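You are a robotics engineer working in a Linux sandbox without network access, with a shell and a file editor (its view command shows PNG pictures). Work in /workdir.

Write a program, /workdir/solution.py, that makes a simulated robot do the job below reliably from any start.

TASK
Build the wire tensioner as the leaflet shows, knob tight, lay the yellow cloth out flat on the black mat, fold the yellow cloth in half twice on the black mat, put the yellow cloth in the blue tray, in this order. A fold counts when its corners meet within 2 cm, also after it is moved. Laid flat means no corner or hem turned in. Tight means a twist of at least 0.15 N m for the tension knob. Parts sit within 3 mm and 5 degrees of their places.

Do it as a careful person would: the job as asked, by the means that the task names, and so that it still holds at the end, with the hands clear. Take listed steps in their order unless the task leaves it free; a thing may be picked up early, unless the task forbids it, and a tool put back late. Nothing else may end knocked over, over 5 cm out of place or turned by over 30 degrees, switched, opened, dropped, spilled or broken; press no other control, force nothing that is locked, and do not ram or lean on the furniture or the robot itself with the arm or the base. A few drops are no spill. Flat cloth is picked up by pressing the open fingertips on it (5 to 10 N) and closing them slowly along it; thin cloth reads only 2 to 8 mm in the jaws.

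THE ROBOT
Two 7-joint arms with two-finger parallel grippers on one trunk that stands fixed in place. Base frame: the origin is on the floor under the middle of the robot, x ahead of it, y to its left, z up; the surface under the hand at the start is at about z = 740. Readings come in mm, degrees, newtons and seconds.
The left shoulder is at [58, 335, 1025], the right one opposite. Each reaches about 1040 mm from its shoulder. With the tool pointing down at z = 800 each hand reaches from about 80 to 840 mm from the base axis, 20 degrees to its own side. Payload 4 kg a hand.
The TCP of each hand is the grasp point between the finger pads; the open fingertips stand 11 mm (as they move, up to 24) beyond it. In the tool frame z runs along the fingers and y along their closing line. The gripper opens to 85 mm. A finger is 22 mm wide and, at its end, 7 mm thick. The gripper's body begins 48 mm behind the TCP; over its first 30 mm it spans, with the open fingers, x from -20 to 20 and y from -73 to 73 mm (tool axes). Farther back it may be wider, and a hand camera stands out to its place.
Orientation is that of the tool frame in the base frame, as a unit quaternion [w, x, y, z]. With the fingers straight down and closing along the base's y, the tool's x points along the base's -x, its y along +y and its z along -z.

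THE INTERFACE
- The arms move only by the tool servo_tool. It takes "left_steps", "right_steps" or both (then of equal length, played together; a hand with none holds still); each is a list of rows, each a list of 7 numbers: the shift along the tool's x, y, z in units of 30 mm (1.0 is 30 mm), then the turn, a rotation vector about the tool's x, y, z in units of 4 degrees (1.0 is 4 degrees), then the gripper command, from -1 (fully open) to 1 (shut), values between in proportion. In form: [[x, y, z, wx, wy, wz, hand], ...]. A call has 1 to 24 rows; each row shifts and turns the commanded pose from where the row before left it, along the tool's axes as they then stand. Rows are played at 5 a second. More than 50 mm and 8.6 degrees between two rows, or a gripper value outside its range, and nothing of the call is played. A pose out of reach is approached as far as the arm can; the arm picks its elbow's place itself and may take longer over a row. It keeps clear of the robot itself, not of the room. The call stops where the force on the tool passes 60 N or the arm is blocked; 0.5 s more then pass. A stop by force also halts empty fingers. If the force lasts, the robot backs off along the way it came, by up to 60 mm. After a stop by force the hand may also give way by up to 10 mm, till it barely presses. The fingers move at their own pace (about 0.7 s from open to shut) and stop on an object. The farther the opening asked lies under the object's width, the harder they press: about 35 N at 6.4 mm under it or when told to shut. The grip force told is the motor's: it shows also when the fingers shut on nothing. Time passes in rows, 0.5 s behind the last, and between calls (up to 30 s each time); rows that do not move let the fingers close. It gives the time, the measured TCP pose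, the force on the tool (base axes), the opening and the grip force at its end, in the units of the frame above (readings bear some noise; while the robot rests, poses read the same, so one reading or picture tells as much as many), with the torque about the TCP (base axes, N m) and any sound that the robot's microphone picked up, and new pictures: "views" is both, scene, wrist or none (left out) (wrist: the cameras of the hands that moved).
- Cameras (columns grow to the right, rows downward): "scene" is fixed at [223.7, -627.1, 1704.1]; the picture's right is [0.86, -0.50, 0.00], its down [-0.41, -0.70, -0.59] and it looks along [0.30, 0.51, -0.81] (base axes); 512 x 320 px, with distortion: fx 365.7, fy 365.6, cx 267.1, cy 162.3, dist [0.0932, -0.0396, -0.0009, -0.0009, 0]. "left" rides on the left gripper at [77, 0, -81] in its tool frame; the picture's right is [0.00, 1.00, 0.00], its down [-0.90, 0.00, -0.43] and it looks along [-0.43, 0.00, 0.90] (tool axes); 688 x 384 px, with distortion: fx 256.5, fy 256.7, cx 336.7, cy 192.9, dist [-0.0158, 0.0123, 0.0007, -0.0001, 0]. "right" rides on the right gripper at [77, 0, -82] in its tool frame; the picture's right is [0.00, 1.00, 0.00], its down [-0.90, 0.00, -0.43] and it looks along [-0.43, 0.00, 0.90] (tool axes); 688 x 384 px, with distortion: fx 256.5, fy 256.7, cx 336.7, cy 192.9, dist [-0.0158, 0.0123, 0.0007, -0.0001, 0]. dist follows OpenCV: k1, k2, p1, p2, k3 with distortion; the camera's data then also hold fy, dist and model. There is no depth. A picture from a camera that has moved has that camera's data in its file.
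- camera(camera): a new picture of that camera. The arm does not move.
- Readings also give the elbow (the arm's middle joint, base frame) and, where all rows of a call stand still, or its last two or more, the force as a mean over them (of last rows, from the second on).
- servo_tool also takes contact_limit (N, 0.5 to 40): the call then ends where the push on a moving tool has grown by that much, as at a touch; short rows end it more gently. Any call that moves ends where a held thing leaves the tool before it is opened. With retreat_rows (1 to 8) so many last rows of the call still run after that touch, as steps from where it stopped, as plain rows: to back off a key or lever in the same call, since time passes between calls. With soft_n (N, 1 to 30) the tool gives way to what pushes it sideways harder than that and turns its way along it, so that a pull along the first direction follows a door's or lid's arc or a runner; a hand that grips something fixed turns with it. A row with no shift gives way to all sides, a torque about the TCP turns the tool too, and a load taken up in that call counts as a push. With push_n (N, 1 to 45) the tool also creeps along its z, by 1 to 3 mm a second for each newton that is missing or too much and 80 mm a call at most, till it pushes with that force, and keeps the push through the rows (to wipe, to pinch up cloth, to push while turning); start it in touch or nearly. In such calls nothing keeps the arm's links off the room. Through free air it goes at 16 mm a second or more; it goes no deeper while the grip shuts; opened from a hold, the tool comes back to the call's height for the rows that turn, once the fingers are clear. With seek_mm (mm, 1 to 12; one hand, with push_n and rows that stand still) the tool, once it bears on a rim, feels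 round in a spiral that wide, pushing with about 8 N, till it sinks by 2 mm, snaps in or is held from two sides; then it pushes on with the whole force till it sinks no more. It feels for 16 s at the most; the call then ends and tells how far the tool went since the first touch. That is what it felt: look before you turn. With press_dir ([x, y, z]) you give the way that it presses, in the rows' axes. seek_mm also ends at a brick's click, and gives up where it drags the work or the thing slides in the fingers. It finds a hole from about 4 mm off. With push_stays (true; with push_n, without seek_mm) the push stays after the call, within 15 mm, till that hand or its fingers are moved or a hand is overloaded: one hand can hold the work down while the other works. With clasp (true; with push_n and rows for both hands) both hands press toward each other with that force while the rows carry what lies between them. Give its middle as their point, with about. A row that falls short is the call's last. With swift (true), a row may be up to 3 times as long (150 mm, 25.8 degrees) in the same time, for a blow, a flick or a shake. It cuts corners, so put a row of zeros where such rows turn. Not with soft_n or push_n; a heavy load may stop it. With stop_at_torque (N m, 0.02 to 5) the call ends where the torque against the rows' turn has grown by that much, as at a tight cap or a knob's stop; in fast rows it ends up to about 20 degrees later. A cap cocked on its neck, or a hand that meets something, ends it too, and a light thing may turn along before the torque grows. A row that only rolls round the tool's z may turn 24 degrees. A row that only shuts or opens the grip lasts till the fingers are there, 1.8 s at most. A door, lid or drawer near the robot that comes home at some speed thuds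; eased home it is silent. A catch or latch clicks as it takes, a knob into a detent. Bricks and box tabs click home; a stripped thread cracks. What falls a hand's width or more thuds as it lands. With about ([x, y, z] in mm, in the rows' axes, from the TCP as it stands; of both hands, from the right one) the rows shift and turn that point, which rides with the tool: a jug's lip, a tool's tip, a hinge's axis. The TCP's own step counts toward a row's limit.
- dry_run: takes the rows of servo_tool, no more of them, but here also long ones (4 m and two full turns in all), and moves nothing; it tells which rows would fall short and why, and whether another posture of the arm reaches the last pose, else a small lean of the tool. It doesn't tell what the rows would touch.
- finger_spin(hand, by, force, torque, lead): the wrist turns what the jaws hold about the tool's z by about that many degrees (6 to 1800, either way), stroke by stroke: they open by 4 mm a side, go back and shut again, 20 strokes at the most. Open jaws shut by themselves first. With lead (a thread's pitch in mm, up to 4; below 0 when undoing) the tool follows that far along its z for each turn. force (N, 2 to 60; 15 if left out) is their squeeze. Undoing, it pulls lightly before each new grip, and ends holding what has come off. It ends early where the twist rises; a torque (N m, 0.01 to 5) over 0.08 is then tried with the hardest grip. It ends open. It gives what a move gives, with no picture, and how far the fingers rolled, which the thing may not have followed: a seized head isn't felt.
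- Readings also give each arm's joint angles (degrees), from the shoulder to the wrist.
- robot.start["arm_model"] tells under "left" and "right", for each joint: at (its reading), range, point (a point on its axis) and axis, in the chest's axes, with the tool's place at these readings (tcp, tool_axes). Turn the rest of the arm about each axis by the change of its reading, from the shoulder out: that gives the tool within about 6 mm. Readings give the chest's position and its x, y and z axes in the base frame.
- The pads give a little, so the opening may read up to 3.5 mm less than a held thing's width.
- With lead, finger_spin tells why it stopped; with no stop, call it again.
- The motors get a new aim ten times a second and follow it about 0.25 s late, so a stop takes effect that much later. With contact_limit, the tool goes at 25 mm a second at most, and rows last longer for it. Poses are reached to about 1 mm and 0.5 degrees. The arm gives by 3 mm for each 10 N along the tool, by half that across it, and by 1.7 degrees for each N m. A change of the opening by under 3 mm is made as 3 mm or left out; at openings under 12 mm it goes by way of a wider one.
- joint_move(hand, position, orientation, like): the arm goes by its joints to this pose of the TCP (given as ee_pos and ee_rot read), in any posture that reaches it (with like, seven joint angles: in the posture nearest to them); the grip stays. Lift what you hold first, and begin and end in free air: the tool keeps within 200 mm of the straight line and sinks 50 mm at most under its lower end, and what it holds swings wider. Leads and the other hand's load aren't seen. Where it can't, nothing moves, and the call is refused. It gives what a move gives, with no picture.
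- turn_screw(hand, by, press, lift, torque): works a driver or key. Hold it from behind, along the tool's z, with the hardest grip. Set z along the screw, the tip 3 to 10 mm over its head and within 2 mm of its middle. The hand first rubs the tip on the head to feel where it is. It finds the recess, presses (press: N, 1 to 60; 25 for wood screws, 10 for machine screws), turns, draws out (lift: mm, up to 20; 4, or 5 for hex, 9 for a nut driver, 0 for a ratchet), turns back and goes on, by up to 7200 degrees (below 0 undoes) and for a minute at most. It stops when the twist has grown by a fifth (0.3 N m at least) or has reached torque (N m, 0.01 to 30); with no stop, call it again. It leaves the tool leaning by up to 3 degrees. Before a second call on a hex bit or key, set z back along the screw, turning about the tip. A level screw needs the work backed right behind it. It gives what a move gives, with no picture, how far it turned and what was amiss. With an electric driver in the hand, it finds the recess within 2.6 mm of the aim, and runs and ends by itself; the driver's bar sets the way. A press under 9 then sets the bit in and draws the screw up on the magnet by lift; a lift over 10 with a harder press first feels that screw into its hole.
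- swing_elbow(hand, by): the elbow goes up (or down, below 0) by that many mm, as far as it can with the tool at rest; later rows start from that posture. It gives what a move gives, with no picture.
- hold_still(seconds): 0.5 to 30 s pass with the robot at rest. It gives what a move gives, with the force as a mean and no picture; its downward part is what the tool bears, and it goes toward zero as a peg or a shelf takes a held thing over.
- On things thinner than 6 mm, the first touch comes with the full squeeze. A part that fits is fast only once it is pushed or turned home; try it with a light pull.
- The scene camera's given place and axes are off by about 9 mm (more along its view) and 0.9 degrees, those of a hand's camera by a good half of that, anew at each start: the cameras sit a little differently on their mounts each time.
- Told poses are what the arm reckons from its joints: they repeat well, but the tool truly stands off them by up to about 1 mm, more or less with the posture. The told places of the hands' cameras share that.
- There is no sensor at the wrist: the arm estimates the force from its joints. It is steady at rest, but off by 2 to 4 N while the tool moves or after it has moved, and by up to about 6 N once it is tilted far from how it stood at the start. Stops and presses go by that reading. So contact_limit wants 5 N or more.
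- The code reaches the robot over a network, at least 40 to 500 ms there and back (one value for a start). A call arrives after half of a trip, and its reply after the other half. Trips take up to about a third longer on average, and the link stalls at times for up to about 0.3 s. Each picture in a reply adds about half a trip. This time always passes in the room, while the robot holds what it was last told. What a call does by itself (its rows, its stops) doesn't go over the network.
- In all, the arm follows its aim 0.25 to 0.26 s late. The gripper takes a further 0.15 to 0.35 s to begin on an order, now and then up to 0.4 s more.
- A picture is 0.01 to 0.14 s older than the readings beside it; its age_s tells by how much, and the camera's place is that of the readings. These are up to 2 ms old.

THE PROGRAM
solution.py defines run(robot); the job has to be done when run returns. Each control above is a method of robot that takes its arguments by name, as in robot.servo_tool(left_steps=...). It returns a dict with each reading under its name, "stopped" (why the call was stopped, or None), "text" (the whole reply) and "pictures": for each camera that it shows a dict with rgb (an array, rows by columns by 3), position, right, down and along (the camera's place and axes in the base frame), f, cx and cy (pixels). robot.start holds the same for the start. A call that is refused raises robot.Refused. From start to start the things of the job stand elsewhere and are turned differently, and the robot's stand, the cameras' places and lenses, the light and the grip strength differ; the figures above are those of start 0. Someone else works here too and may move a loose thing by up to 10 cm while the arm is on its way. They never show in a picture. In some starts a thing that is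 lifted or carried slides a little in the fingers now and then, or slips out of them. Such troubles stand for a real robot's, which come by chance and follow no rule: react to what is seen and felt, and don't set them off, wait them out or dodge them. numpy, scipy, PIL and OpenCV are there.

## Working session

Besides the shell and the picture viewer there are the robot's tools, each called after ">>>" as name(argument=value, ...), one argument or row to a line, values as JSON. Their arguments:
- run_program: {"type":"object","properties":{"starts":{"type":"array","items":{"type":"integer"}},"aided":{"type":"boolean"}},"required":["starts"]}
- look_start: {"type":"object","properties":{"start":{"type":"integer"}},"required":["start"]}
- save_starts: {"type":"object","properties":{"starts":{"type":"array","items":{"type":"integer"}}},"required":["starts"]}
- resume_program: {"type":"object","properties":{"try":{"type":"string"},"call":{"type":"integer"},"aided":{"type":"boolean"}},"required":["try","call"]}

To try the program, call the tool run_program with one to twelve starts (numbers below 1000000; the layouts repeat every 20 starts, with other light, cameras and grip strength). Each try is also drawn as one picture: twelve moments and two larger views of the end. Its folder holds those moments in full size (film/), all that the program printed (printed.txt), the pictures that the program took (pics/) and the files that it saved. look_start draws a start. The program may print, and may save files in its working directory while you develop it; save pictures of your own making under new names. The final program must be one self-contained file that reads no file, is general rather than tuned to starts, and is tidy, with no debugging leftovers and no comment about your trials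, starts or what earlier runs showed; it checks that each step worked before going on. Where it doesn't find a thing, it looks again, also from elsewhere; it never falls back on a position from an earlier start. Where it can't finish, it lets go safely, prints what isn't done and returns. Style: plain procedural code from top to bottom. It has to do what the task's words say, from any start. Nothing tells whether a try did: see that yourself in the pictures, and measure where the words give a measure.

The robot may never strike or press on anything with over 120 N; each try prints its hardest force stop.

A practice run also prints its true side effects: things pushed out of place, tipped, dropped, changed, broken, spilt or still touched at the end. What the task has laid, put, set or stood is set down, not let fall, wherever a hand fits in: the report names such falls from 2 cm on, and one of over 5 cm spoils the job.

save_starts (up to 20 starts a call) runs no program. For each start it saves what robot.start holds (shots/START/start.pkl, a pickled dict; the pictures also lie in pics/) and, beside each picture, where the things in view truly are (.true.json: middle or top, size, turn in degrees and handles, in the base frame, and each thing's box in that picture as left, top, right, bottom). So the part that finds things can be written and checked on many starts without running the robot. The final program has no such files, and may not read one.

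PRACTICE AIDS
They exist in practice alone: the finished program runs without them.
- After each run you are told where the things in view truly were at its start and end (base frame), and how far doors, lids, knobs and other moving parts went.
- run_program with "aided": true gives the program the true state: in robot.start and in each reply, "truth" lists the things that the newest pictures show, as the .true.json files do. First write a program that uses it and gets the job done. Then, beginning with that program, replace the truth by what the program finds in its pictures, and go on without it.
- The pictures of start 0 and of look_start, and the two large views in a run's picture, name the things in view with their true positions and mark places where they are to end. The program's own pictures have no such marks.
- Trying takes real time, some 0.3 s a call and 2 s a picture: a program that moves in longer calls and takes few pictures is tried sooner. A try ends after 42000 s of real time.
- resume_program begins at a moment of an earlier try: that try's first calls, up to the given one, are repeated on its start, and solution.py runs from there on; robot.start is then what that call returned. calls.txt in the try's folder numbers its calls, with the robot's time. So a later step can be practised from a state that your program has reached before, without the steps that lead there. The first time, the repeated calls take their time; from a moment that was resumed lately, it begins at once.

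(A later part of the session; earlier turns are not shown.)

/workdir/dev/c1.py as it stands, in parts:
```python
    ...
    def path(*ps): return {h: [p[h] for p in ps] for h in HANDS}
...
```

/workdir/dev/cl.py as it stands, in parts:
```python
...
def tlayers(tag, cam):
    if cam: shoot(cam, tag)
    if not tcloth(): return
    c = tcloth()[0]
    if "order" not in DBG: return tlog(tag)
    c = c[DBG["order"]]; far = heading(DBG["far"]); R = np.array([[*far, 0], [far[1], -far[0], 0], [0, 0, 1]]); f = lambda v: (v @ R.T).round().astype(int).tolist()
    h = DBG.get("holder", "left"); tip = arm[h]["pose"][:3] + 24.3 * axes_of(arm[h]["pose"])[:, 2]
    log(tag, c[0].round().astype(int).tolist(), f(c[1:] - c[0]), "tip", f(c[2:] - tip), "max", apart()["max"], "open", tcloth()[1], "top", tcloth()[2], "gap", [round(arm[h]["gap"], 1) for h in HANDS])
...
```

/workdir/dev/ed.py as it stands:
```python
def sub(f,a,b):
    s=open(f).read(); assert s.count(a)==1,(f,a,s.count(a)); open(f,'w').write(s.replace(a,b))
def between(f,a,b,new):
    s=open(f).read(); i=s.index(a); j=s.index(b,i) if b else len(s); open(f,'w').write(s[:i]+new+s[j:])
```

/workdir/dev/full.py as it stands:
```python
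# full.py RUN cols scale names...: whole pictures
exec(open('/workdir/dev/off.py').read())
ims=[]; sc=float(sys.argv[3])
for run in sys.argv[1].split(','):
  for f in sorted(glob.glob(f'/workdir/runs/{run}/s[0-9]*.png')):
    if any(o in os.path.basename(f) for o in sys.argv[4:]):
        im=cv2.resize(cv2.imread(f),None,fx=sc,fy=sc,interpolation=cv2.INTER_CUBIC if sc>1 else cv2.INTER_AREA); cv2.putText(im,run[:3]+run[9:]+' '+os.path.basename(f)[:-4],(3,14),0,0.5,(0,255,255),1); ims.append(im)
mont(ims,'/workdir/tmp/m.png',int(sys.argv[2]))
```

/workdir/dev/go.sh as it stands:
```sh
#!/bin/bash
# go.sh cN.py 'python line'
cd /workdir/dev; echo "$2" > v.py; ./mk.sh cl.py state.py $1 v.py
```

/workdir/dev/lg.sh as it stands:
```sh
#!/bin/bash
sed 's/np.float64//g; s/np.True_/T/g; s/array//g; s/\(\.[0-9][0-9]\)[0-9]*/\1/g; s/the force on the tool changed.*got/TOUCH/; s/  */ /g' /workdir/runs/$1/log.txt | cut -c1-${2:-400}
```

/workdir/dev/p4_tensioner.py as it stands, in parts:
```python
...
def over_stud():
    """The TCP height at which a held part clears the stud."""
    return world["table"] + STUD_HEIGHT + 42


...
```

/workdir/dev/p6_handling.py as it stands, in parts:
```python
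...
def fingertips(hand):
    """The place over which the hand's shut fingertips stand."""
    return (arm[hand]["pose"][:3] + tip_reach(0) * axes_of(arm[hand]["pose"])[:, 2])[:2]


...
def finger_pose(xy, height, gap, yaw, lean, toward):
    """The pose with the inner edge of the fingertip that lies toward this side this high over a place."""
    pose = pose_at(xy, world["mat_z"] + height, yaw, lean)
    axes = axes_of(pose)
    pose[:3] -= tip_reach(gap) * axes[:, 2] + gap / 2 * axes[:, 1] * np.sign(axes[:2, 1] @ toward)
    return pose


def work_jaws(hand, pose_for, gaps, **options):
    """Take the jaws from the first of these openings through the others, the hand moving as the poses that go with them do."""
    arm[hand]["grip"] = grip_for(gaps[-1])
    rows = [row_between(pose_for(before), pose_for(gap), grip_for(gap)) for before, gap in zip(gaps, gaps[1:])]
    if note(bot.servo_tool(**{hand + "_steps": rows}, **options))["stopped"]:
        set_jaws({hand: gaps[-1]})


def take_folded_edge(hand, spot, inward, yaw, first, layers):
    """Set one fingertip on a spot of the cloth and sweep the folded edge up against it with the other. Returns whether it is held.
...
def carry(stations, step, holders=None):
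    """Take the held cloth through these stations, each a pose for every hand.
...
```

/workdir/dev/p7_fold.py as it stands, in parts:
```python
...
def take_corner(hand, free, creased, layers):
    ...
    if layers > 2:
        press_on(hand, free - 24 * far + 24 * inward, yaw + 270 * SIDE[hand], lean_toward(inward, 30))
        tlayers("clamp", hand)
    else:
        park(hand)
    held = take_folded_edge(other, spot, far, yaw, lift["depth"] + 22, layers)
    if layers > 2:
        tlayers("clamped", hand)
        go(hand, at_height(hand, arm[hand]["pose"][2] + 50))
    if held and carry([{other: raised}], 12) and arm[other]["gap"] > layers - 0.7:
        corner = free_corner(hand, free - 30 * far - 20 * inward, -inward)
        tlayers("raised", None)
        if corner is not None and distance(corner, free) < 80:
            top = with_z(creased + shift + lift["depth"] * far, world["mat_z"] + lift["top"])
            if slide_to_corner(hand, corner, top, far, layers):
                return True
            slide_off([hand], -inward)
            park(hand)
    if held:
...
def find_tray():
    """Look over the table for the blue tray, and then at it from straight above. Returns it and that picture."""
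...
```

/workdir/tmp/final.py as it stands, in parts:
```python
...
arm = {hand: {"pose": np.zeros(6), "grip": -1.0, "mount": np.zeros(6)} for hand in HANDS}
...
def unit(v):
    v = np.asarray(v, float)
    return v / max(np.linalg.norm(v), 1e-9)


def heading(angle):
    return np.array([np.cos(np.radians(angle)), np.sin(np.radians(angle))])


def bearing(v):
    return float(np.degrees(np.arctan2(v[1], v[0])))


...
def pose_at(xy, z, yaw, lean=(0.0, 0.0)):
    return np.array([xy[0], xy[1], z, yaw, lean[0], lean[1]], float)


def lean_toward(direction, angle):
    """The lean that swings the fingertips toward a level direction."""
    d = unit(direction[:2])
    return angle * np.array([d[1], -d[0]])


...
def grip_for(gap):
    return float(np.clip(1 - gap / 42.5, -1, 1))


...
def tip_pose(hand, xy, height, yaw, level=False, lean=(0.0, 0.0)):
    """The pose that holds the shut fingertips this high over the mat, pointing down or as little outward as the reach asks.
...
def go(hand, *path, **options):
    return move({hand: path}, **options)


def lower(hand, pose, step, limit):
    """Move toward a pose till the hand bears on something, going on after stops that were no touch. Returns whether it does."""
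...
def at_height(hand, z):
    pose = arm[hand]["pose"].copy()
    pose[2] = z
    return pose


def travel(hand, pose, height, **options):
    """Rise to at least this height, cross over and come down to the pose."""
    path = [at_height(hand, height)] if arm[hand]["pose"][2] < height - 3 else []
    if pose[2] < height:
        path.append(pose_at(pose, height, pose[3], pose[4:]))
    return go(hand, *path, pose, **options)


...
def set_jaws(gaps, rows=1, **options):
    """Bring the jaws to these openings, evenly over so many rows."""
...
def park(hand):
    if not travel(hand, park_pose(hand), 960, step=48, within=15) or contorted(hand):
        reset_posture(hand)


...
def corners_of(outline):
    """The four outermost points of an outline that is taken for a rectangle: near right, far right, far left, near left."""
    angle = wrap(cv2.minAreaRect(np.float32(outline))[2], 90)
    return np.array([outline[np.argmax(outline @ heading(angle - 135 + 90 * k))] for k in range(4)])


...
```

View /workdir/tmp/m.png

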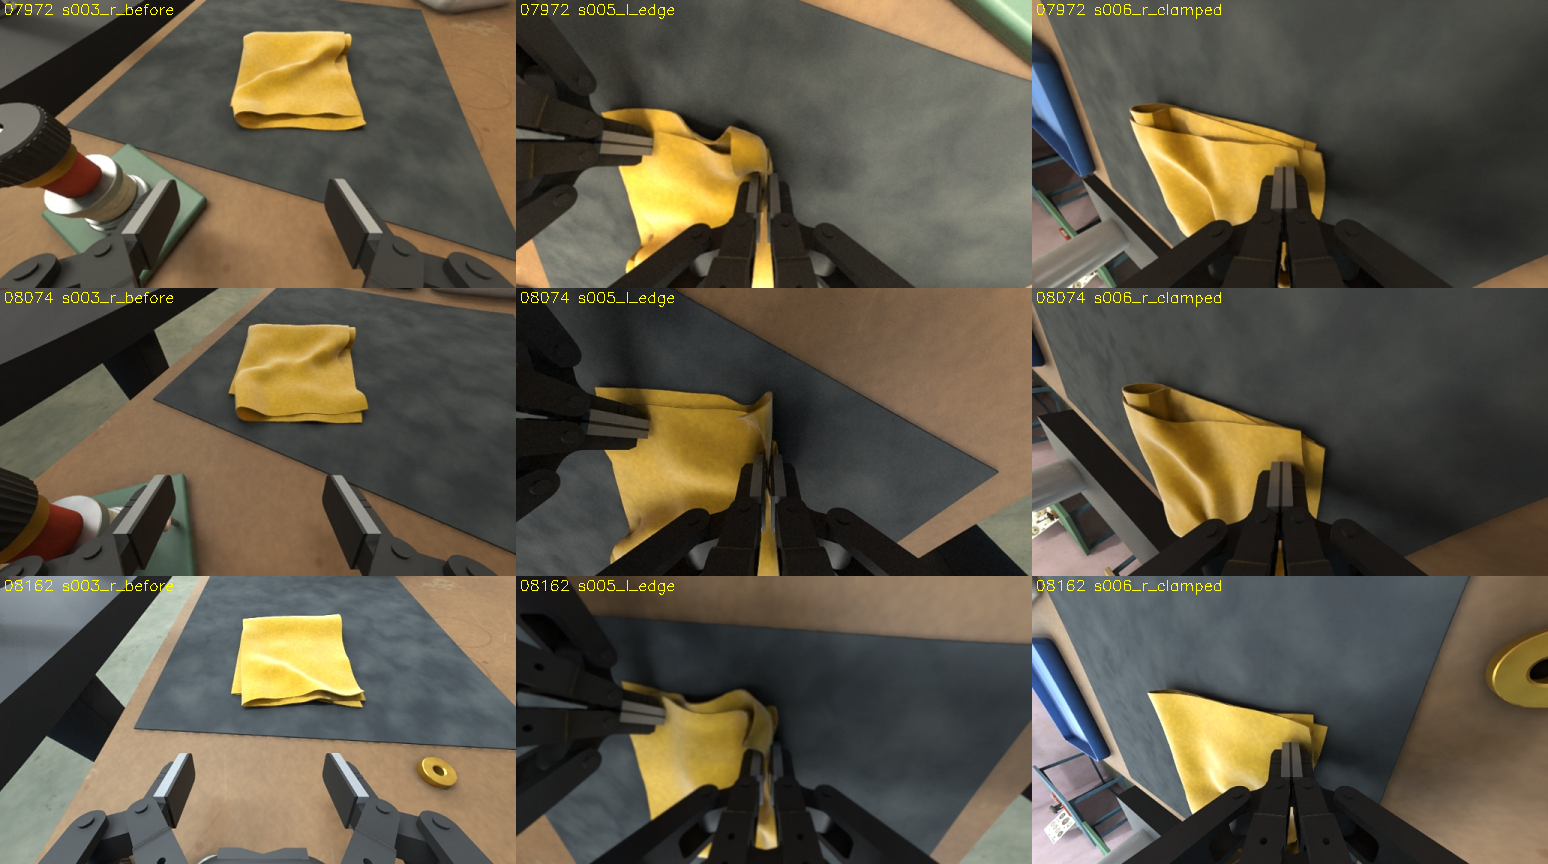

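```bash
cd /workdir/dev; grep -l ironed c*.py; for r in 055 056 057 059; do ./lg.sh ${r}_start62 170 | tail -n 16; echo; done 2>/dev/null | cut -c1-150; ./lg.sh 075_start62 150 | tail -12
```

```text
c29.py
[288|1|s0] V hang
[288|3|s2] start [591, -96, 743] [[5, -8, 1], [1, 3, 3], [3, 8, 9]] max 18 open 0.28 top 765.0 gap 85.2
[294|6|s3] tray {'middle': ([473.7, 446. ]), 'sides': ([242.3, 222.1]), 'yaw': 5.52}
[311|35|s3] pinched [('left', 6.0, ([573., -87., 766., 143., -0., -0.]))]
[315|48|s4] lift50 [563, -81, 778] [[9, -8, 14], [6, -2, 21], [-7, 8, 23]] max 25 open 0.23 top 824.0 gap 5.3
[318|55|s5] lift150 [522, -49, 885] [[9, -8, 16], [5, -2, 22], [-7, 7, 24]] max 26 open 0.14 top 932.0 gap 5.3
[320|61|s6] lift235 [473, -14, 970] [[9, -8, 15], [6, -2, 21], [-7, 8, 24]] max 26 open 0.14 top 1016.0 gap 5.3
[331|96|s8] lay240 [421, 374, 974] [[7, 7, 13], [0, 1, 17], [-10, -11, 21]] max 26 open 0.12 top 1018.0 gap 3.6
[332|102|s9] lay180 [435, 398, 918] [[7, 6, 13], [-1, 0, 17], [-11, -11, 21]] max 26 open 0.13 top 962.0 gap 3.6
[335|111|s10] lay95 [485, 460, 833] [[7, 7, 13], [0, 1, 17], [-10, -11, 21]] max 26 open 0.17 top 877.0 gap 3.6
[337|118|s11] lay35 [517, 498, 773] [[7, 7, 13], [0, 1, 17], [-10, -11, 21]] max 26 open 0.22 top 817.0 gap 3.6
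[338|124|s12] lay4 [530, 516, 747] [[7, 5, 10], [0, -1, 14], [-10, -12, 18]] max 25 open 0.23 top 789.0 gap 3.6
[342|136|s12] open [540, 506, 753] [[13, 0, 8], [-1, 5, 8], [-17, 3, 12]] max 30 open 0.24 top 788.0 gap 45.6
[348|142|s13] tray {'middle': ([473.6, 446. ]), 'sides': ([242. , 222.1]), 'yaw': 5.61}
[348|142|s13] end [556, 508, 745] [[-1, 0, 11], [-17, 13, 15], [-17, 6, 22]] max 28 open 0.25 top 781.0 gap 85.2

[288|1|s0] V (30, 18)
[288|3|s2] start [591, -96, 743] [[5, -8, 1], [1, 3, 3], [3, 8, 9]] xy 16 3d 18 open 0.28 top 765.0 gap 85.2
[293|6|s3] tray {'middle': ([473.4, 446.2]), 'sides': ([242.2, 222.1]), 'yaw': 5.71}
[304|16|s4] pushed [586, -92, 743] [[-2, -8, 3], [0, 4, 2], [-4, 10, 6]] xy 18 3d 18 open 0.27 top 764.0 gap 30.0
[313|41|s5] shut [581, -92, 743] [[-3, 0, 13], [-4, 2, 5], [-8, 5, 9]] xy 9 3d 13 open 0.26 top 774.0 gap 3.6
[317|52|s5] hung [507, -24, 743] [[-37, 12, 245], [-37, 14, 236], [-41, 17, 241]] xy 44 3d 248 open 0.15 top 1003.0 gap 3.6
[326|80|s5] laid [475, 344, 772] [[58, 173, -11], [54, 170, -20], [51, 167, -15]] xy 182 3d 183 open 0.26 top 799.0 gap 3.1
[329|87|s6] open [475, 343, 772] [[64, 170, -13], [50, 174, -24], [45, 175, -22]] xy 182 3d 183 open 0.27 top 799.0 gap 40.3
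[334|90|s7] tray {'middle': ([473.7, 446.4]), 'sides': ([242. , 222.3]), 'yaw': 5.71}
[334|90|s7] end [475, 343, 772] [[64, 170, -13], [50, 174, -24], [45, 175, -23]] xy 182 3d 183 open 0.27 top 799.0 gap 85.2

[288|1|s0] V (27, 27, 50)
[288|3|s2] start [591, -96, 743] [[5, -8, 1], [1, 3, 3], [3, 8, 9]] xy 16 3d 18 open 0.28 top 765.0 gap [85.2, 85.2]
[294|6|s3] tray {'middle': ([473.6, 445.9]), 'sides': ([242.4, 222.1]), 'yaw': 5.57}
[310|43|s3] left True
[310|44|s4] hover [595, -92, 743] [[5, -8, 2], [1, 3, 3], [3, 8, 9]] xy 16 3d 18 open 0.27 top 769.0 gap [47.3, 4.1]
[317|71|s5] raised [595, -93, 743] [[5, -8, 2], [1, 4, 4], [1, 10, 11]] xy 18 3d 21 open 0.24 top 822.0 gap [48.5, 4.1]
[317|71|s5] [ 481.6 -100.1 828.2 -78.1 3.8 -20. ] [483.1 -95.5 835.7 -77.9 4.2 -19.6]
[321|86|s6] shut [587, -82, 742] [[5, -1, 1], [7, -2, 15], [-2, 19, 12]] xy 23 3d 24 open 0.22 top 823.0 gap [4.1, 4.1]
[325|108|s6] freed [587, -82, 742] [[5, -1, 1], [7, -2, 15], [-2, 19, 12]] xy 23 3d 24 open 0.26 top 766.0 gap [4.1, 40.1]
[332|137|s6] hung [543, -21, 752] [[-52, 18, 203], [-53, 24, 222], [-54, 39, 214]] xy 67 3d 229 open 0.13 top 980.0 gap [3.6, 40.1]
[341|166|s6] laid [469, 317, 775] [[41, 213, -30], [51, 212, -16], [29, 200, -19]] xy 218 3d 219 open 0.28 top 795.0 gap [3.6, 40.1]
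[345|180|s7] open [468, 318, 776] [[41, 212, -31], [60, 213, -24], [46, 212, -15]] xy 221 3d 223 open 0.28 top 795.0 gap [54.0, 40.1]
[352|187|s8] tray {'middle': ([474.9, 446.4]), 'sides': ([242.5, 221.6]), 'yaw': 5.26}
[352|187|s8] end [468, 318, 776] [[45, 216, -31], [55, 218, -30], [40, 215, -16]] xy 225 3d 227 open 0.29 top 795.0 gap [85.2, 40.1]

[310|38|s3] pinched [('left', 6.7, ([573., -86., 766., 143., -0., -0.]))]
[315|52|s3] lift [472, -11, 965] [[8, -8, 13], [0, 0, 14], [-6, 5, 26]] max 27 open 0.14 top 1011.0 gap 4.1
[323|76|s3] laid [524, 509, 745] [[6, 6, 7], [-4, -4, 8], [-9, -9, 21]] max 25 open 0.23 top 787.0 gap 4.1
[328|88|s3] open [517, 507, 745] [[8, 12, 4], [-6, 10, 10], [-12, 5, 17]] max 25 open 0.24 top 786.0 gap 79.9
[337|94|s4] opened [517, 507, 745] [[8, 12, 4], [-6, 10, 10], [-12, 5, 17]] max 25 open 0.24 top 786.0 gap 84.7
[347|105|s4] pressed at [516.3 495.5 772.3 230.6 0.3 -0. ]
[347|106|s4] down [503, 513, 745] [[14, 11, 0], [7, 11, 1], [7, 10, 10]] max 18 open 0.25 top 776.0 gap 0.0
[356|114|s5] ironed [502, 514, 745] [[12, 13, 0], [8, 10, 3], [5, 8, 10]] max 18 open 0.25 top 777.0 gap 85.2
[365|123|s5] pressed at [515.1 496.7 771.7 230.4 -0.2 0.2]
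[374|159|s5] down [486, 524, 745] [[11, 14, 1], [9, 11, 2], [10, 10, 6]] max 18 open 0.24 top 776.0 gap 30.0
[384|166|s6] ironed [482, 524, 745] [[11, 16, 0], [11, 11, 2], [12, 8, 7]] max 19 open 0.24 top 777.0 gap 84.7
[393|176|s6] pressed at [493.7 469.9 772.7 230.6 -0.3 0. ]
[397|190|s6] down [514, 550, 745] [[7, 11, 7], [14, 12, 8], [22, 13, 6]] max 26 open 0.24 top 786.0 gap 0.0
[408|199|s7] ironed [513, 550, 745] [[9, 11, 7], [15, 12, 8], [22, 13, 7]] max 26 open 0.25 top 774.0 gap 85.2
[411|201|s8] tray {'middle': ([471.2, 447.6]), 'sides': ([241.8, 221.8]), 'yaw': 6.58}
[411|201|s8] end [513, 550, 745] [[9, 11, 7], [15, 12, 8], [22, 13, 7]] max 26 open 0.25 top 774.0 gap 85.2

[319|119|s8] slid [592, -111, 749] [[3, 13, 11], [6, 3, 3], [3, -5, 14]] tip [[42, 38, -8], [40, 30, 3]] max 18 open 0.19 top 861.0 gap [5.3, 30.5]
[322|131|s9] shut [585, -105, 762] [[3, 4, 17], [6, -3, 10], [-3, -3, 13]] tip [[36, 17, 20], [27, 16, 23]] max 18 open 0.17 top 860.0 gap [5.3, 6.5]
[328|159|s10] tray {'middle': ([473.3, 445.9]), 'sides': ([241.2, 221.1]), 'yaw': 5.71}
[344|219|s11] laid [556, 382, 769] [[1, 7, 15], [4, -1, 8], [-4, -2, 10]] tip [[32, 22, 23], [24, 20, 25]] max 17 open 0.25 top 793.0 gap [85.2, 4.8]
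[346|226|s12] opened [555, 381, 769] [[0, 11, 14], [9, -1, 8], [3, -11, 15]] tip [[34, 30, 19], [28, 20, 26]] max 22 open 0.26 top 788.0 gap [85.2, 23
[349|233|s13] off [563, 377, 745] [[0, 6, 23], [6, -2, 11], [-2, -6, 18]] tip [[3, 4, -5], [-4, 0, 2]] max 24 open 0.27 top 768.0 gap [85.2, 23.5]
[357|240|s14] tray {'middle': ([473.8, 445.4]), 'sides': ([241.3, 221.6]), 'yaw': 5.85}
[357|240|s14] TRAY [563, 377, 745] [[1, 16, 1], [8, 0, 3], [-1, -3, 12]] tip [[246, -793, -287], [237, -796, -278]] max 22 open 0.28 top 767.0 gap [85
[357|240|s14] folded? [-18.6 7.1 -0.1 2.5] 1.01 8.4 True
[357|240|s14] inside 8
[367|250|s15] tray {'middle': ([473.7, 445.3]), 'sides': ([241.4, 221.7]), 'yaw': 5.71}
[367|250|s15] END [563, 377, 745] [[1, 15, 1], [7, -1, 3], [-1, -2, 11]] tip [[245, -793, -287], [237, -795, -279]] max 20 open 0.28 top 767.0 gap [85
```

```bash
cd /workdir/dev; cat > /tmp/e.py <<'EOF'
import sys; sys.path.insert(0,'/workdir/dev')
from ed import *
f='/workdir/dev/p7_fold.py'
sub(f,''' and arm[other]["gap"] > layers - 0.7:''',''' and arm[other]["gap"] > 1.3:''')
sub(f,'''        go(hand, at_height(hand, arm[hand]["pose"][2] + 50))
''','''        go(hand, at_height(hand, arm[hand]["pose"][2] + 50))
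        tlayers("unclamped", hand)
''')
EOF
python3 /tmp/e.py; ./go.sh c38.py 'V = "LIFT[4].update(depth=30,height=74,shift=24,top=84); tray_job(outline)"'
```

```text
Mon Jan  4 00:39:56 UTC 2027
```

>>> resume_program(
  try="076_start72",
  call=464,
  aided=true,
)

```text
start 72: the program ran to its end; ended at 980 s after 41 calls; force stops 0; side effects: none; picture: runs/082_start72/film.png
truly, at the start (base frame, mm): tensioner foot middle [411.0, -223.0, 791.0], turned -16.0 degrees; pressure disc middle [368.0, -351.0, 744.0], turned -94.0 degrees; felt pad middle [426.0, -445.0, 745.0], turned -41.0 degrees; felt pad middle [451.0, -339.0, 745.0], turned -40.0 degrees; pressure disc middle [633.0, -401.0, 744.0], turned -124.0 degrees; buffer sleeve middle [563.0, -366.0, 751.0], turned 67.0 degrees; thrust collar middle [556.0, -221.0, 744.0], turned -55.0 degrees; tension knob middle [513.0, -309.0, 748.0], turned 173.0 degrees; yellow cloth middle [759.0, 366.0, 760.0], its own corners [[760.0, 447.0, 781.0], [656.0, 399.0, 745.0], [736.0, 269.0, 776.0], [841.0, 322.0, 745.0]], 25% lying open; black mat top [495.0, 50.0, 742.0], turned -90.0 degrees; tray top [417.0, 417.0, 744.0], turned -96.0 degrees; blue tray middle [417.0, 417.0, 752.0], turned -96.0 degrees
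truly, at the end (base frame, mm): tensioner foot middle [411.0, -223.0, 791.0], turned -15.0 degrees; pressure disc middle [411.0, -223.0, 766.0], turned -90.0 degrees; felt pad middle [411.0, -222.0, 775.0], turned -32.0 degrees; pressure disc middle [411.0, -223.0, 794.0], turned -110.0 degrees; buffer sleeve middle [411.0, -222.0, 809.0], turned 71.0 degrees; tension knob middle [411.0, -223.0, 837.0], turned 140.0 degrees; yellow cloth middle [422.0, 410.0, 752.0], its own corners [[493.0, 329.0, 745.0], [494.0, 337.0, 746.0], [485.0, 320.0, 750.0], [477.0, 335.0, 750.0]], 26% lying open; black mat top [495.0, 50.0, 742.0], turned -90.0 degrees; tray top [417.0, 418.0, 744.0], turned -96.0 degrees; blue tray middle [417.0, 418.0, 752.0], turned -96.0 degrees; white tub middle [757.0, 366.0, 760.0], turned -59.0 degrees
```

>>> resume_program(
  try="076_start74",
  call=404,
  aided=true,
)

```text
start 74: the program ran to its end; ended at 796 s after 41 calls; force stops 0; side effects: none; picture: runs/083_start74/film.png
truly, at the start (base frame, mm): tensioner foot middle [469.0, -342.0, 791.0], turned -137.0 degrees; pressure disc middle [577.0, -414.0, 744.0], turned 88.0 degrees; felt pad middle [513.0, -531.0, 745.0], turned 113.0 degrees; felt pad middle [735.0, -361.0, 745.0], turned 47.0 degrees; pressure disc middle [594.0, -339.0, 744.0], turned -137.0 degrees; buffer sleeve middle [679.0, -408.0, 751.0], turned -51.0 degrees; thrust collar middle [675.0, -245.0, 744.0], turned 8.0 degrees; tension knob middle [735.0, -263.0, 748.0], turned -120.0 degrees; yellow cloth middle [756.0, 369.0, 760.0], its own corners [[794.0, 441.0, 781.0], [679.0, 446.0, 745.0], [692.0, 293.0, 776.0], [810.0, 292.0, 745.0]], 25% lying open; black mat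 top [595.0, 0.0, 742.0], turned -90.0 degrees; tray top [526.0, 374.0, 744.0], turned -86.0 degrees; blue tray middle [526.0, 374.0, 752.0], turned -86.0 degrees
truly, at the end (base frame, mm): tensioner foot middle [470.0, -342.0, 791.0], turned -137.0 degrees; pressure disc middle [471.0, -342.0, 766.0], turned 85.0 degrees; felt pad middle [471.0, -342.0, 775.0], turned 51.0 degrees; pressure disc middle [470.0, -342.0, 794.0], turned -135.0 degrees; tension knob middle [470.0, -342.0, 837.0], turned -165.0 degrees; yellow cloth middle [532.0, 374.0, 754.0], its own corners [[613.0, 312.0, 747.0], [613.0, 322.0, 748.0], [613.0, 300.0, 749.0], [608.0, 318.0, 760.0]], 26% lying open; black mat top [595.0, 0.0, 742.0], turned -90.0 degrees; tray top [526.0, 374.0, 744.0], turned -86.0 degrees; blue tray middle [526.0, 374.0, 752.0], turned -86.0 degrees; white tub middle [753.0, 370.0, 760.0], turned -86.0 degrees
```

```bash
cd /workdir/dev; for r in 082_start72 083_start74; do ./lg.sh $r 150 | tail -n +2 | grep -v "tray {"; done; python3 full.py 081_start62,082_start72,083_start74 4 0.6 raised free_corner under slid shut
```

```text
[901|3|s2] start [596, -71, 743] [[1, -6, 2], [-3, 5, 7], [-4, -9, 6]] tip [[101, 10, -252], [100, -4, -253]] max 14 open 0.28 top 770.0 gap [84.8, 85
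[908|12|s3] clamp [596, -71, 743] [[1, -6, 1], [-3, 4, 6], [-5, -9, 6]] tip [[23, 23, 1], [22, 11, 1]] max 13 open 0.27 top 770.0 gap [84.8, 0.0]
[919|49|s3] edge 3.8
[919|55|s5] clamped [596, -71, 743] [[1, -6, 1], [-3, 4, 6], [-5, -9, 6]] tip [[23, 23, 1], [22, 11, 1]] max 13 open 0.24 top 777.0 gap [3.8, 0.0]
[921|66|s6] unclamped [600, -68, 743] [[0, -7, 2], [-3, 5, 7], [-5, -8, 6]] tip [[28, 23, -47], [26, 9, -48]] max 14 open 0.24 top 777.0 gap [3.8, 0.0
[928|98|s7] raised [604, -69, 745] [[0, -6, 0], [-2, 4, 13], [-12, -7, 14]] tip [[37, -111, -122], [27, -122, -121]] max 20 open 0.22 top 852.0 gap [3
[935|134|s8] under [604, -69, 745] [[0, -6, 0], [-2, 4, 13], [-12, -7, 14]] tip [[68, 46, 5], [59, 34, 6]] max 20 open 0.22 top 852.0 gap [3.2, 73.0]
[940|161|s9] slid [613, -60, 759] [[-1, -6, -1], [-1, 0, 17], [-13, -12, 16]] tip [[39, 45, 17], [26, 34, 16]] max 24 open 0.21 top 851.0 gap [3.2, 30
[942|177|s10] shut [611, -59, 765] [[2, -10, 1], [1, -5, 21], [-12, -13, 15]] tip [[39, 30, 33], [27, 22, 27]] max 23 open 0.21 top 851.0 gap [3.2, 4.
[966|305|s12] laid [474, 331, 772] [[9, -5, -2], [8, -4, 20], [4, -18, 13]] tip [[15, 45, 37], [11, 32, 30]] max 22 open 0.23 top 799.0 gap [85.1, 4.5
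[968|315|s13] opened [475, 329, 770] [[7, -6, -2], [3, -2, 18], [3, -19, 16]] tip [[5, 55, 30], [5, 39, 28]] max 25 open 0.23 top 798.0 gap [85.1, 24.
[972|328|s14] off [493, 331, 754] [[2, -7, -1], [-11, 2, 16], [-14, -11, 8]] tip [[-16, 8, 8], [-19, -5, 0]] max 23 open 0.26 top 778.0 gap [85.1, 24.
[978|335|s14] PUT True
[980|336|s15] TRAY [493, 329, 745] [[3, -7, 1], [-10, 6, 5], [-13, -11, 5]] tip [[330, -681, -284], [327, -698, -284]] max 20 open 0.26 top 778.0 gap 
[724|3|s2] start [606, -143, 743] [[3, -5, 1], [-1, 6, 1], [8, -7, 7]] tip [[42, 22, -259], [51, 9, -253]] max 17 open 0.28 top 770.0 gap [85.2, 85.2]
[730|10|s3] clamp [606, -142, 743] [[2, -4, 1], [-1, 7, 3], [7, -5, 6]] tip [[23, 25, -2], [32, 13, 1]] max 15 open 0.28 top 770.0 gap [85.2, 0.0]
[740|59|s3] edge 2.9
[740|61|s5] clamped [606, -142, 743] [[2, -4, 1], [-1, 7, 2], [8, -6, 6]] tip [[23, 25, -3], [32, 12, 1]] max 17 open 0.24 top 776.0 gap [2.9, 0.0]
[741|70|s6] unclamped [607, -139, 743] [[3, -5, 1], [0, 7, 1], [5, -8, 4]] tip [[28, 22, -52], [33, 8, -49]] max 15 open 0.24 top 776.0 gap [2.9, 0.0]
[748|101|s7] raised [616, -127, 744] [[2, -6, 1], [-1, 7, 5], [-8, -14, 8]] tip [[44, -119, -131], [37, -140, -128]] max 23 open 0.23 top 852.0 gap [2
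[754|142|s8] under [615, -127, 744] [[3, -5, 1], [0, 8, 5], [-8, -14, 8]] tip [[69, 39, -4], [62, 18, -1]] max 23 open 0.23 top 852.0 gap [2.9, 72.5]
[758|169|s9] slid [623, -114, 762] [[0, -4, -1], [0, 6, 12], [-10, -13, 3]] tip [[40, 43, 15], [30, 24, 6]] max 23 open 0.23 top 852.0 gap [2.9, 30.0]
[760|181|s10] shut [618, -119, 761] [[7, -11, 7], [4, -7, 25], [-5, -21, 11]] tip [[39, 24, 34], [29, 10, 20]] max 26 open 0.22 top 851.0 gap [2.9, 4.
[783|307|s12] laid [578, 305, 773] [[22, 7, -6], [28, 9, 17], [27, -8, 3]] tip [[18, 43, 34], [18, 26, 20]] max 34 open 0.23 top 799.0 gap [85.2, 4.0]
[784|316|s13] opened [591, 303, 765] [[14, -4, -6], [11, 7, 14], [18, -14, 6]] tip [[9, 55, 21], [16, 34, 13]] max 24 open 0.24 top 795.0 gap [85.2, 2
[787|328|s14] off [613, 311, 748] [[5, -10, 2], [-9, 8, 17], [-1, -9, 13]] tip [[-15, 5, 3], [-7, -11, -1]] max 27 open 0.26 top 777.0 gap [85.2, 24.4
[793|335|s14] PUT True
[796|337|s15] TRAY [613, 312, 747] [[4, -9, 1], [-5, 11, 2], [-2, -8, 13]] tip [[535, -547, -287], [539, -565, -276]] max 22 open 0.26 top 776.0 gap [
```

View /workdir/tmp/m.png

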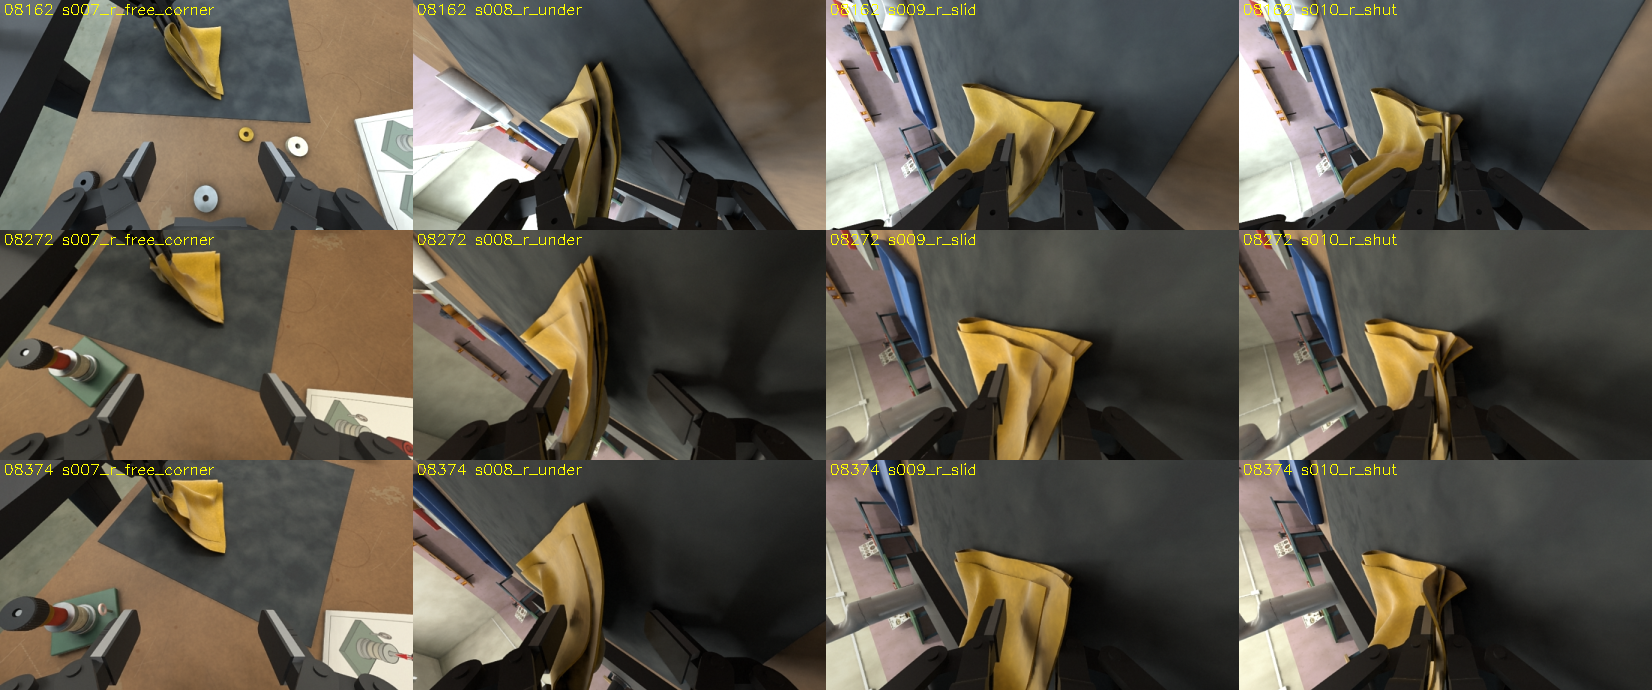

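```bash
cd /workdir/dev
cat > c39.py <<'EOF'
K = dict(pin=42, gap=60, lean=24, turn=45, inset=44, depth=32, shift=34, height=52, push=6, lay=(55, 52, 46, 40, 37), draw=-42)
def take_stack(free, creased):
    far = unit(free - creased); inward = heading(bearing(far) + 90)
    yaw = bearing(far) - 180 - K["turn"]; along, body = heading(yaw), heading(yaw - 90)
    pin = free + K["pin"] * unit(inward - far)
    def pinning(gap, height=0.0):
        return finger_pose(pin, height, gap, yaw, lean_toward(along, K["lean"]) + lean_toward(body, min(np.degrees(2.5 / (gap + 7)), 10)), body)
    arm["right"]["grip"] = grip_for(K["gap"])
    travel("right", pinning(K["gap"], 40), over_stud(), step=48)
    lower("right", pinning(K["gap"], 2), 5, 7); tlayers("pin", "right")
    spot = creased + K["inset"] * inward + K["depth"] * far; lyaw = bearing(far) + 90
    take_folded_edge("left", spot, far, lyaw, K["depth"] + 22, 4)
    carry([{"left": tip_pose("left", spot + s * K["shift"] * (far + inward), h * K["height"], lyaw, lean=s * (lean_toward(far, 22) + lean_toward(inward, -25)))} for s, h in ((0.3, 0.65), (1, 1))], 12)
    tlayers("raised", "right")
    work_jaws("right", pinning, [K["gap"]] * 3 + list(np.linspace(K["gap"], 22, 8)), push_n=K["push"]); tlayers("half", "right")
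    work_jaws("right", pinning, list(np.linspace(22, 0, 6)) + [0, 0], push_n=K["push"]); tlayers("shut", "right")
def tray2(outline):
    corners = corners_of(outline); take_stack(corners[1], corners[0])
    set_jaws({"left": 40}); go("left", at_height("left", arm["left"]["pose"][2] + 60)); tlayers("freed", "right")
    tray, _ = find_tray()
    go("left", pose_at((320, tray["middle"][1] + 230), 1090, 90), step=48, within=15)
    start, diagonal, far = fingertips("right"), unit(corners[3] - corners[1]), bearing(corners[1] - corners[0])
    way, yaw, inward = heading(tray["yaw"] - 50), tray["yaw"] - 185 - K["turn"], heading(tray["yaw"] + 85 - K["turn"])
    end = tray["middle"] + 62 * heading(tray["yaw"] - 45)
    lifting = [tip_pose("right", start + on * diagonal, height, far - 180 - K["turn"], lean=lean_toward(heading(far + 90 - K["turn"]), lean))
               for on, height, lean in ((10, 50, 30), (60, 150, 42), (110, 235, 42))]
    laying = [tip_pose("right", end - back * way, height, yaw, lean=lean_toward(inward, lean))
              for (back, height), lean in zip(((160, 235), (140, 172), (70, 88), (20, 30), (0, 4)), K["lay"])]
    carry([{"right": pose} for pose in lifting], 15); tlayers("hung", "right")
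    carry([{"right": pose} for pose in laying], 20); tlayers("laid", "right")
    work_jaws("right", lambda gap: finger_pose(end, 0, gap, yaw, laying[-1][4:], -inward), [0, 8, 16, 24, 24])
    tlayers("opened", "right")
    go("right", arm["right"]["pose"] + [*(56 * heading(tray["yaw"] + K["draw"])), 3, 0, 0, 0], step=6)
    park("right"); find_tray(); tlayers("TRAY", None)
EOF
./go.sh "c38.py c39.py" 'V = "tray2(outline)"'
```

```text
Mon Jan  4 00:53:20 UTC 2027
```

>>> resume_program(
  try="076_start74",
  call=404,
  aided=true,
)

```text
start 74: the program ran to its end; ended at 788 s after 36 calls; force stops 0; side effects: none; picture: runs/084_start74/film.png
truly, at the start (base frame, mm): tensioner foot middle [469.0, -342.0, 791.0], turned -137.0 degrees; pressure disc middle [577.0, -414.0, 744.0], turned 88.0 degrees; felt pad middle [513.0, -531.0, 745.0], turned 113.0 degrees; felt pad middle [735.0, -361.0, 745.0], turned 47.0 degrees; pressure disc middle [594.0, -339.0, 744.0], turned -137.0 degrees; buffer sleeve middle [679.0, -408.0, 751.0], turned -51.0 degrees; thrust collar middle [675.0, -245.0, 744.0], turned 8.0 degrees; tension knob middle [735.0, -263.0, 748.0], turned -120.0 degrees; yellow cloth middle [756.0, 369.0, 760.0], its own corners [[794.0, 441.0, 781.0], [679.0, 446.0, 745.0], [692.0, 293.0, 776.0], [810.0, 292.0, 745.0]], 25% lying open; black mat top [595.0, 0.0, 742.0], turned -90.0 degrees; tray top [526.0, 374.0, 744.0], turned -86.0 degrees; blue tray middle [526.0, 374.0, 752.0], turned -86.0 degrees
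truly, at the end (base frame, mm): tensioner foot middle [470.0, -342.0, 791.0], turned -137.0 degrees; pressure disc middle [471.0, -342.0, 766.0], turned 85.0 degrees; felt pad middle [471.0, -342.0, 775.0], turned 51.0 degrees; pressure disc middle [470.0, -342.0, 794.0], turned -135.0 degrees; tension knob middle [470.0, -342.0, 837.0], turned -165.0 degrees; yellow cloth middle [486.0, 385.0, 756.0], its own corners [[483.0, 310.0, 745.0], [485.0, 316.0, 747.0], [614.0, 312.0, 747.0], [624.0, 342.0, 745.0]], 32% lying open; black mat top [595.0, 0.0, 742.0], turned -90.0 degrees; tray top [526.0, 374.0, 744.0], turned -86.0 degrees; blue tray middle [526.0, 374.0, 752.0], turned -86.0 degrees; white tub middle [753.0, 370.0, 760.0], turned -86.0 degrees
```

```bash
cd /workdir/dev; cat > lq.sh <<'EOF'
#!/bin/bash
for r in "$@"; do for d in /workdir/runs/$r*; do echo "== $(basename $d)"; /workdir/dev/lg.sh $(basename $d) 260 | grep -v -E "tray \{|\] V " | sed 's/^\[[0-9]*|[0-9]*|/[/; s/tip \[\[[^]]*\], \[[^]]*\]\] //; s/open [0-9.]* //' | cut -c1-130; done; done
EOF
chmod +x lq.sh; ./lq.sh 084; python3 full.py 084_start74 4 0.6 pin edge raised half shut freed hung laid opened find_tray
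```

```text
== 084_start74
[s2] start [606, -143, 743] [[3, -5, 1], [-1, 6, 1], [8, -7, 7]] max 17 top 770.0 gap [85.2, 85.2]
[s3] pin [606, -143, 743] [[3, -5, 1], [-1, 6, 2], [8, -6, 5]] max 15 top 770.0 gap [85.2, 60.4]
[s3] edge 6.8
[s5] raised [606, -143, 743] [[3, -5, 1], [-1, 7, 2], [6, -5, 4]] max 14 top 825.0 gap [2.4, 60.8]
[s6] half [604, -146, 743] [[4, -5, 1], [-1, 6, 2], [7, -4, 4]] max 13 top 826.0 gap [2.4, 22.3]
[s7] shut [606, -143, 743] [[2, -4, 1], [5, 8, 4], [11, -11, 4]] max 20 top 826.0 gap [2.4, 3.6]
[s8] freed [606, -143, 743] [[2, -4, 1], [5, 8, 4], [11, -11, 4]] max 20 top 788.0 gap [40.4, 3.6]
[s10] hung [581, -95, 743] [[-1, -7, 3], [-66, -21, 235], [-52, -37, 233]] max 245 top 1001.0 gap [85.2, 3.1]
[s11] laid [482, 310, 745] [[5, -4, 2], [112, 56, 9], [129, 42, 5]] max 136 top 794.0 gap [85.2, 3.1]
[s12] opened [483, 310, 745] [[4, -4, 2], [113, 54, 6], [134, 35, 0]] max 138 top 788.0 gap [85.2, 23.6]
[s13] TRAY [483, 310, 745] [[4, -4, 2], [118, 57, 2], [140, 35, 0]] max 145 top 788.0 gap [85.2, 23.6]
```

View /workdir/tmp/m.png

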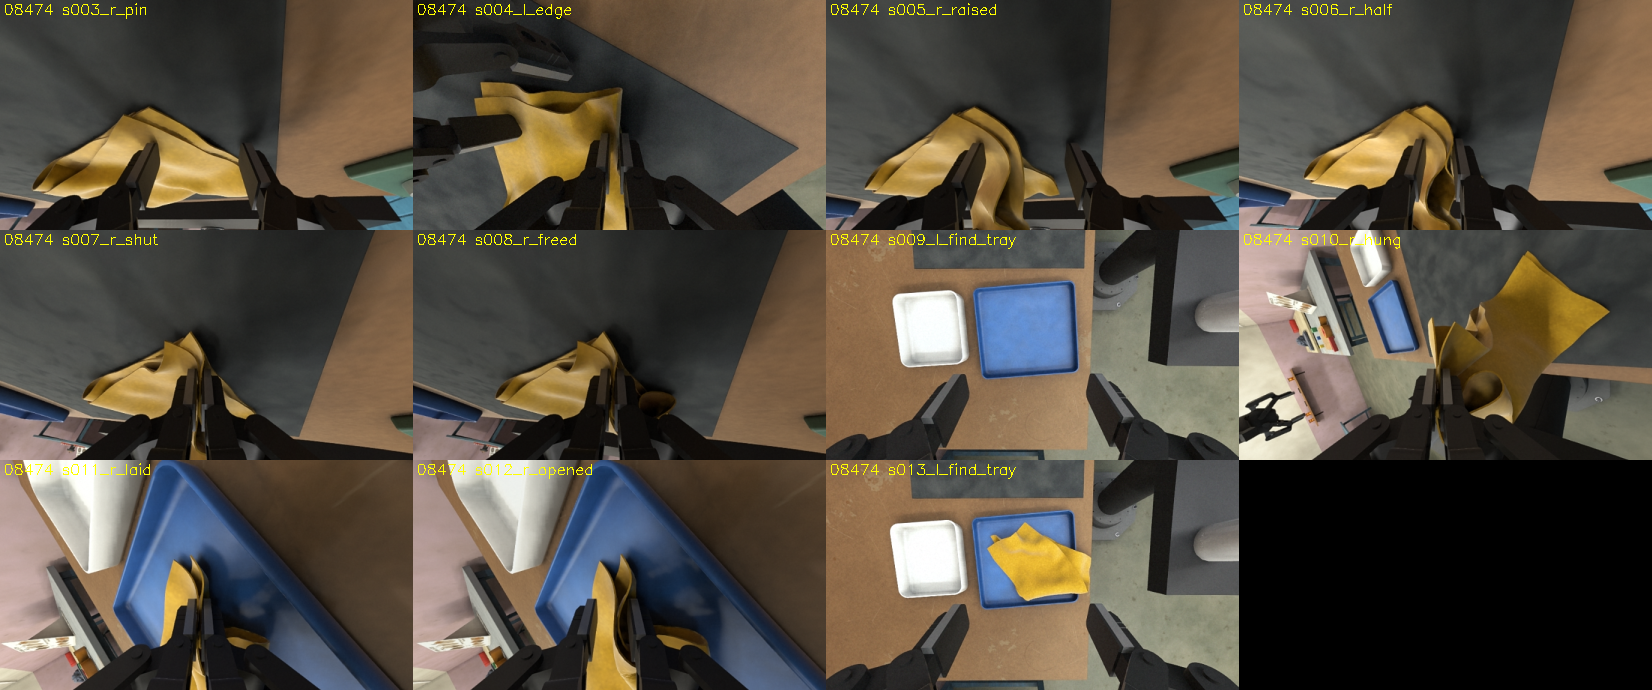

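```bash
cd /workdir/dev; ./go.sh "c38.py c39.py" 'V = "K.update(depth=23,inset=28,shift=40,height=62); tray2(outline)"'
```

```text
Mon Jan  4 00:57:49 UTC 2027
```

>>> resume_program(
  try="076_start74",
  call=404,
  aided=true,
)

```text
start 74: the program ran to its end; ended at 785 s after 36 calls; force stops 0; side effects: none; picture: runs/085_start74/film.png
truly, at the start (base frame, mm): tensioner foot middle [469.0, -342.0, 791.0], turned -137.0 degrees; pressure disc middle [577.0, -414.0, 744.0], turned 88.0 degrees; felt pad middle [513.0, -531.0, 745.0], turned 113.0 degrees; felt pad middle [735.0, -361.0, 745.0], turned 47.0 degrees; pressure disc middle [594.0, -339.0, 744.0], turned -137.0 degrees; buffer sleeve middle [679.0, -408.0, 751.0], turned -51.0 degrees; thrust collar middle [675.0, -245.0, 744.0], turned 8.0 degrees; tension knob middle [735.0, -263.0, 748.0], turned -120.0 degrees; yellow cloth middle [756.0, 369.0, 760.0], its own corners [[794.0, 441.0, 781.0], [679.0, 446.0, 745.0], [692.0, 293.0, 776.0], [810.0, 292.0, 745.0]], 25% lying open; black mat top [595.0, 0.0, 742.0], turned -90.0 degrees; tray top [526.0, 374.0, 744.0], turned -86.0 degrees; blue tray middle [526.0, 374.0, 752.0], turned -86.0 degrees
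truly, at the end (base frame, mm): tensioner foot middle [470.0, -342.0, 791.0], turned -137.0 degrees; pressure disc middle [471.0, -342.0, 766.0], turned 85.0 degrees; felt pad middle [471.0, -342.0, 775.0], turned 51.0 degrees; pressure disc middle [470.0, -342.0, 794.0], turned -135.0 degrees; tension knob middle [470.0, -342.0, 837.0], turned -165.0 degrees; yellow cloth middle [489.0, 385.0, 756.0], its own corners [[484.0, 311.0, 745.0], [487.0, 317.0, 747.0], [604.0, 309.0, 745.0], [628.0, 342.0, 745.0]], 32% lying open; black mat top [595.0, 0.0, 742.0], turned -90.0 degrees; tray top [526.0, 374.0, 744.0], turned -86.0 degrees; blue tray middle [526.0, 374.0, 752.0], turned -86.0 degrees; white tub middle [753.0, 370.0, 760.0], turned -86.0 degrees
```

>>> resume_program(
  try="076_start72",
  call=464,
  aided=true,
)

```text
start 72: the program ran to its end; ended at 973 s after 36 calls; force stops 0; side effects: none; picture: runs/086_start72/film.png
truly, at the start (base frame, mm): tensioner foot middle [411.0, -223.0, 791.0], turned -16.0 degrees; pressure disc middle [368.0, -351.0, 744.0], turned -94.0 degrees; felt pad middle [426.0, -445.0, 745.0], turned -41.0 degrees; felt pad middle [451.0, -339.0, 745.0], turned -40.0 degrees; pressure disc middle [633.0, -401.0, 744.0], turned -124.0 degrees; buffer sleeve middle [563.0, -366.0, 751.0], turned 67.0 degrees; thrust collar middle [556.0, -221.0, 744.0], turned -55.0 degrees; tension knob middle [513.0, -309.0, 748.0], turned 173.0 degrees; yellow cloth middle [759.0, 366.0, 760.0], its own corners [[760.0, 447.0, 781.0], [656.0, 399.0, 745.0], [736.0, 269.0, 776.0], [841.0, 322.0, 745.0]], 25% lying open; black mat top [495.0, 50.0, 742.0], turned -90.0 degrees; tray top [417.0, 417.0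, 744.0], turned -96.0 degrees; blue tray middle [417.0, 417.0, 752.0], turned -96.0 degrees
truly, at the end (base frame, mm): tensioner foot middle [411.0, -223.0, 791.0], turned -15.0 degrees; pressure disc middle [411.0, -223.0, 766.0], turned -90.0 degrees; felt pad middle [411.0, -222.0, 775.0], turned -32.0 degrees; pressure disc middle [411.0, -223.0, 794.0], turned -110.0 degrees; buffer sleeve middle [411.0, -222.0, 809.0], turned 71.0 degrees; tension knob middle [411.0, -223.0, 837.0], turned 140.0 degrees; yellow cloth middle [399.0, 432.0, 757.0], its own corners [[454.0, 368.0, 745.0], [450.0, 374.0, 746.0], [466.0, 333.0, 745.0], [471.0, 350.0, 745.0]], 23% lying open; black mat top [495.0, 50.0, 742.0], turned -90.0 degrees; tray top [417.0, 418.0, 744.0], turned -96.0 degrees; blue tray middle [417.0, 418.0, 752.0], turned -96.0 degrees; white tub middle [757.0, 366.0, 760.0], turned -59.0 degrees
```

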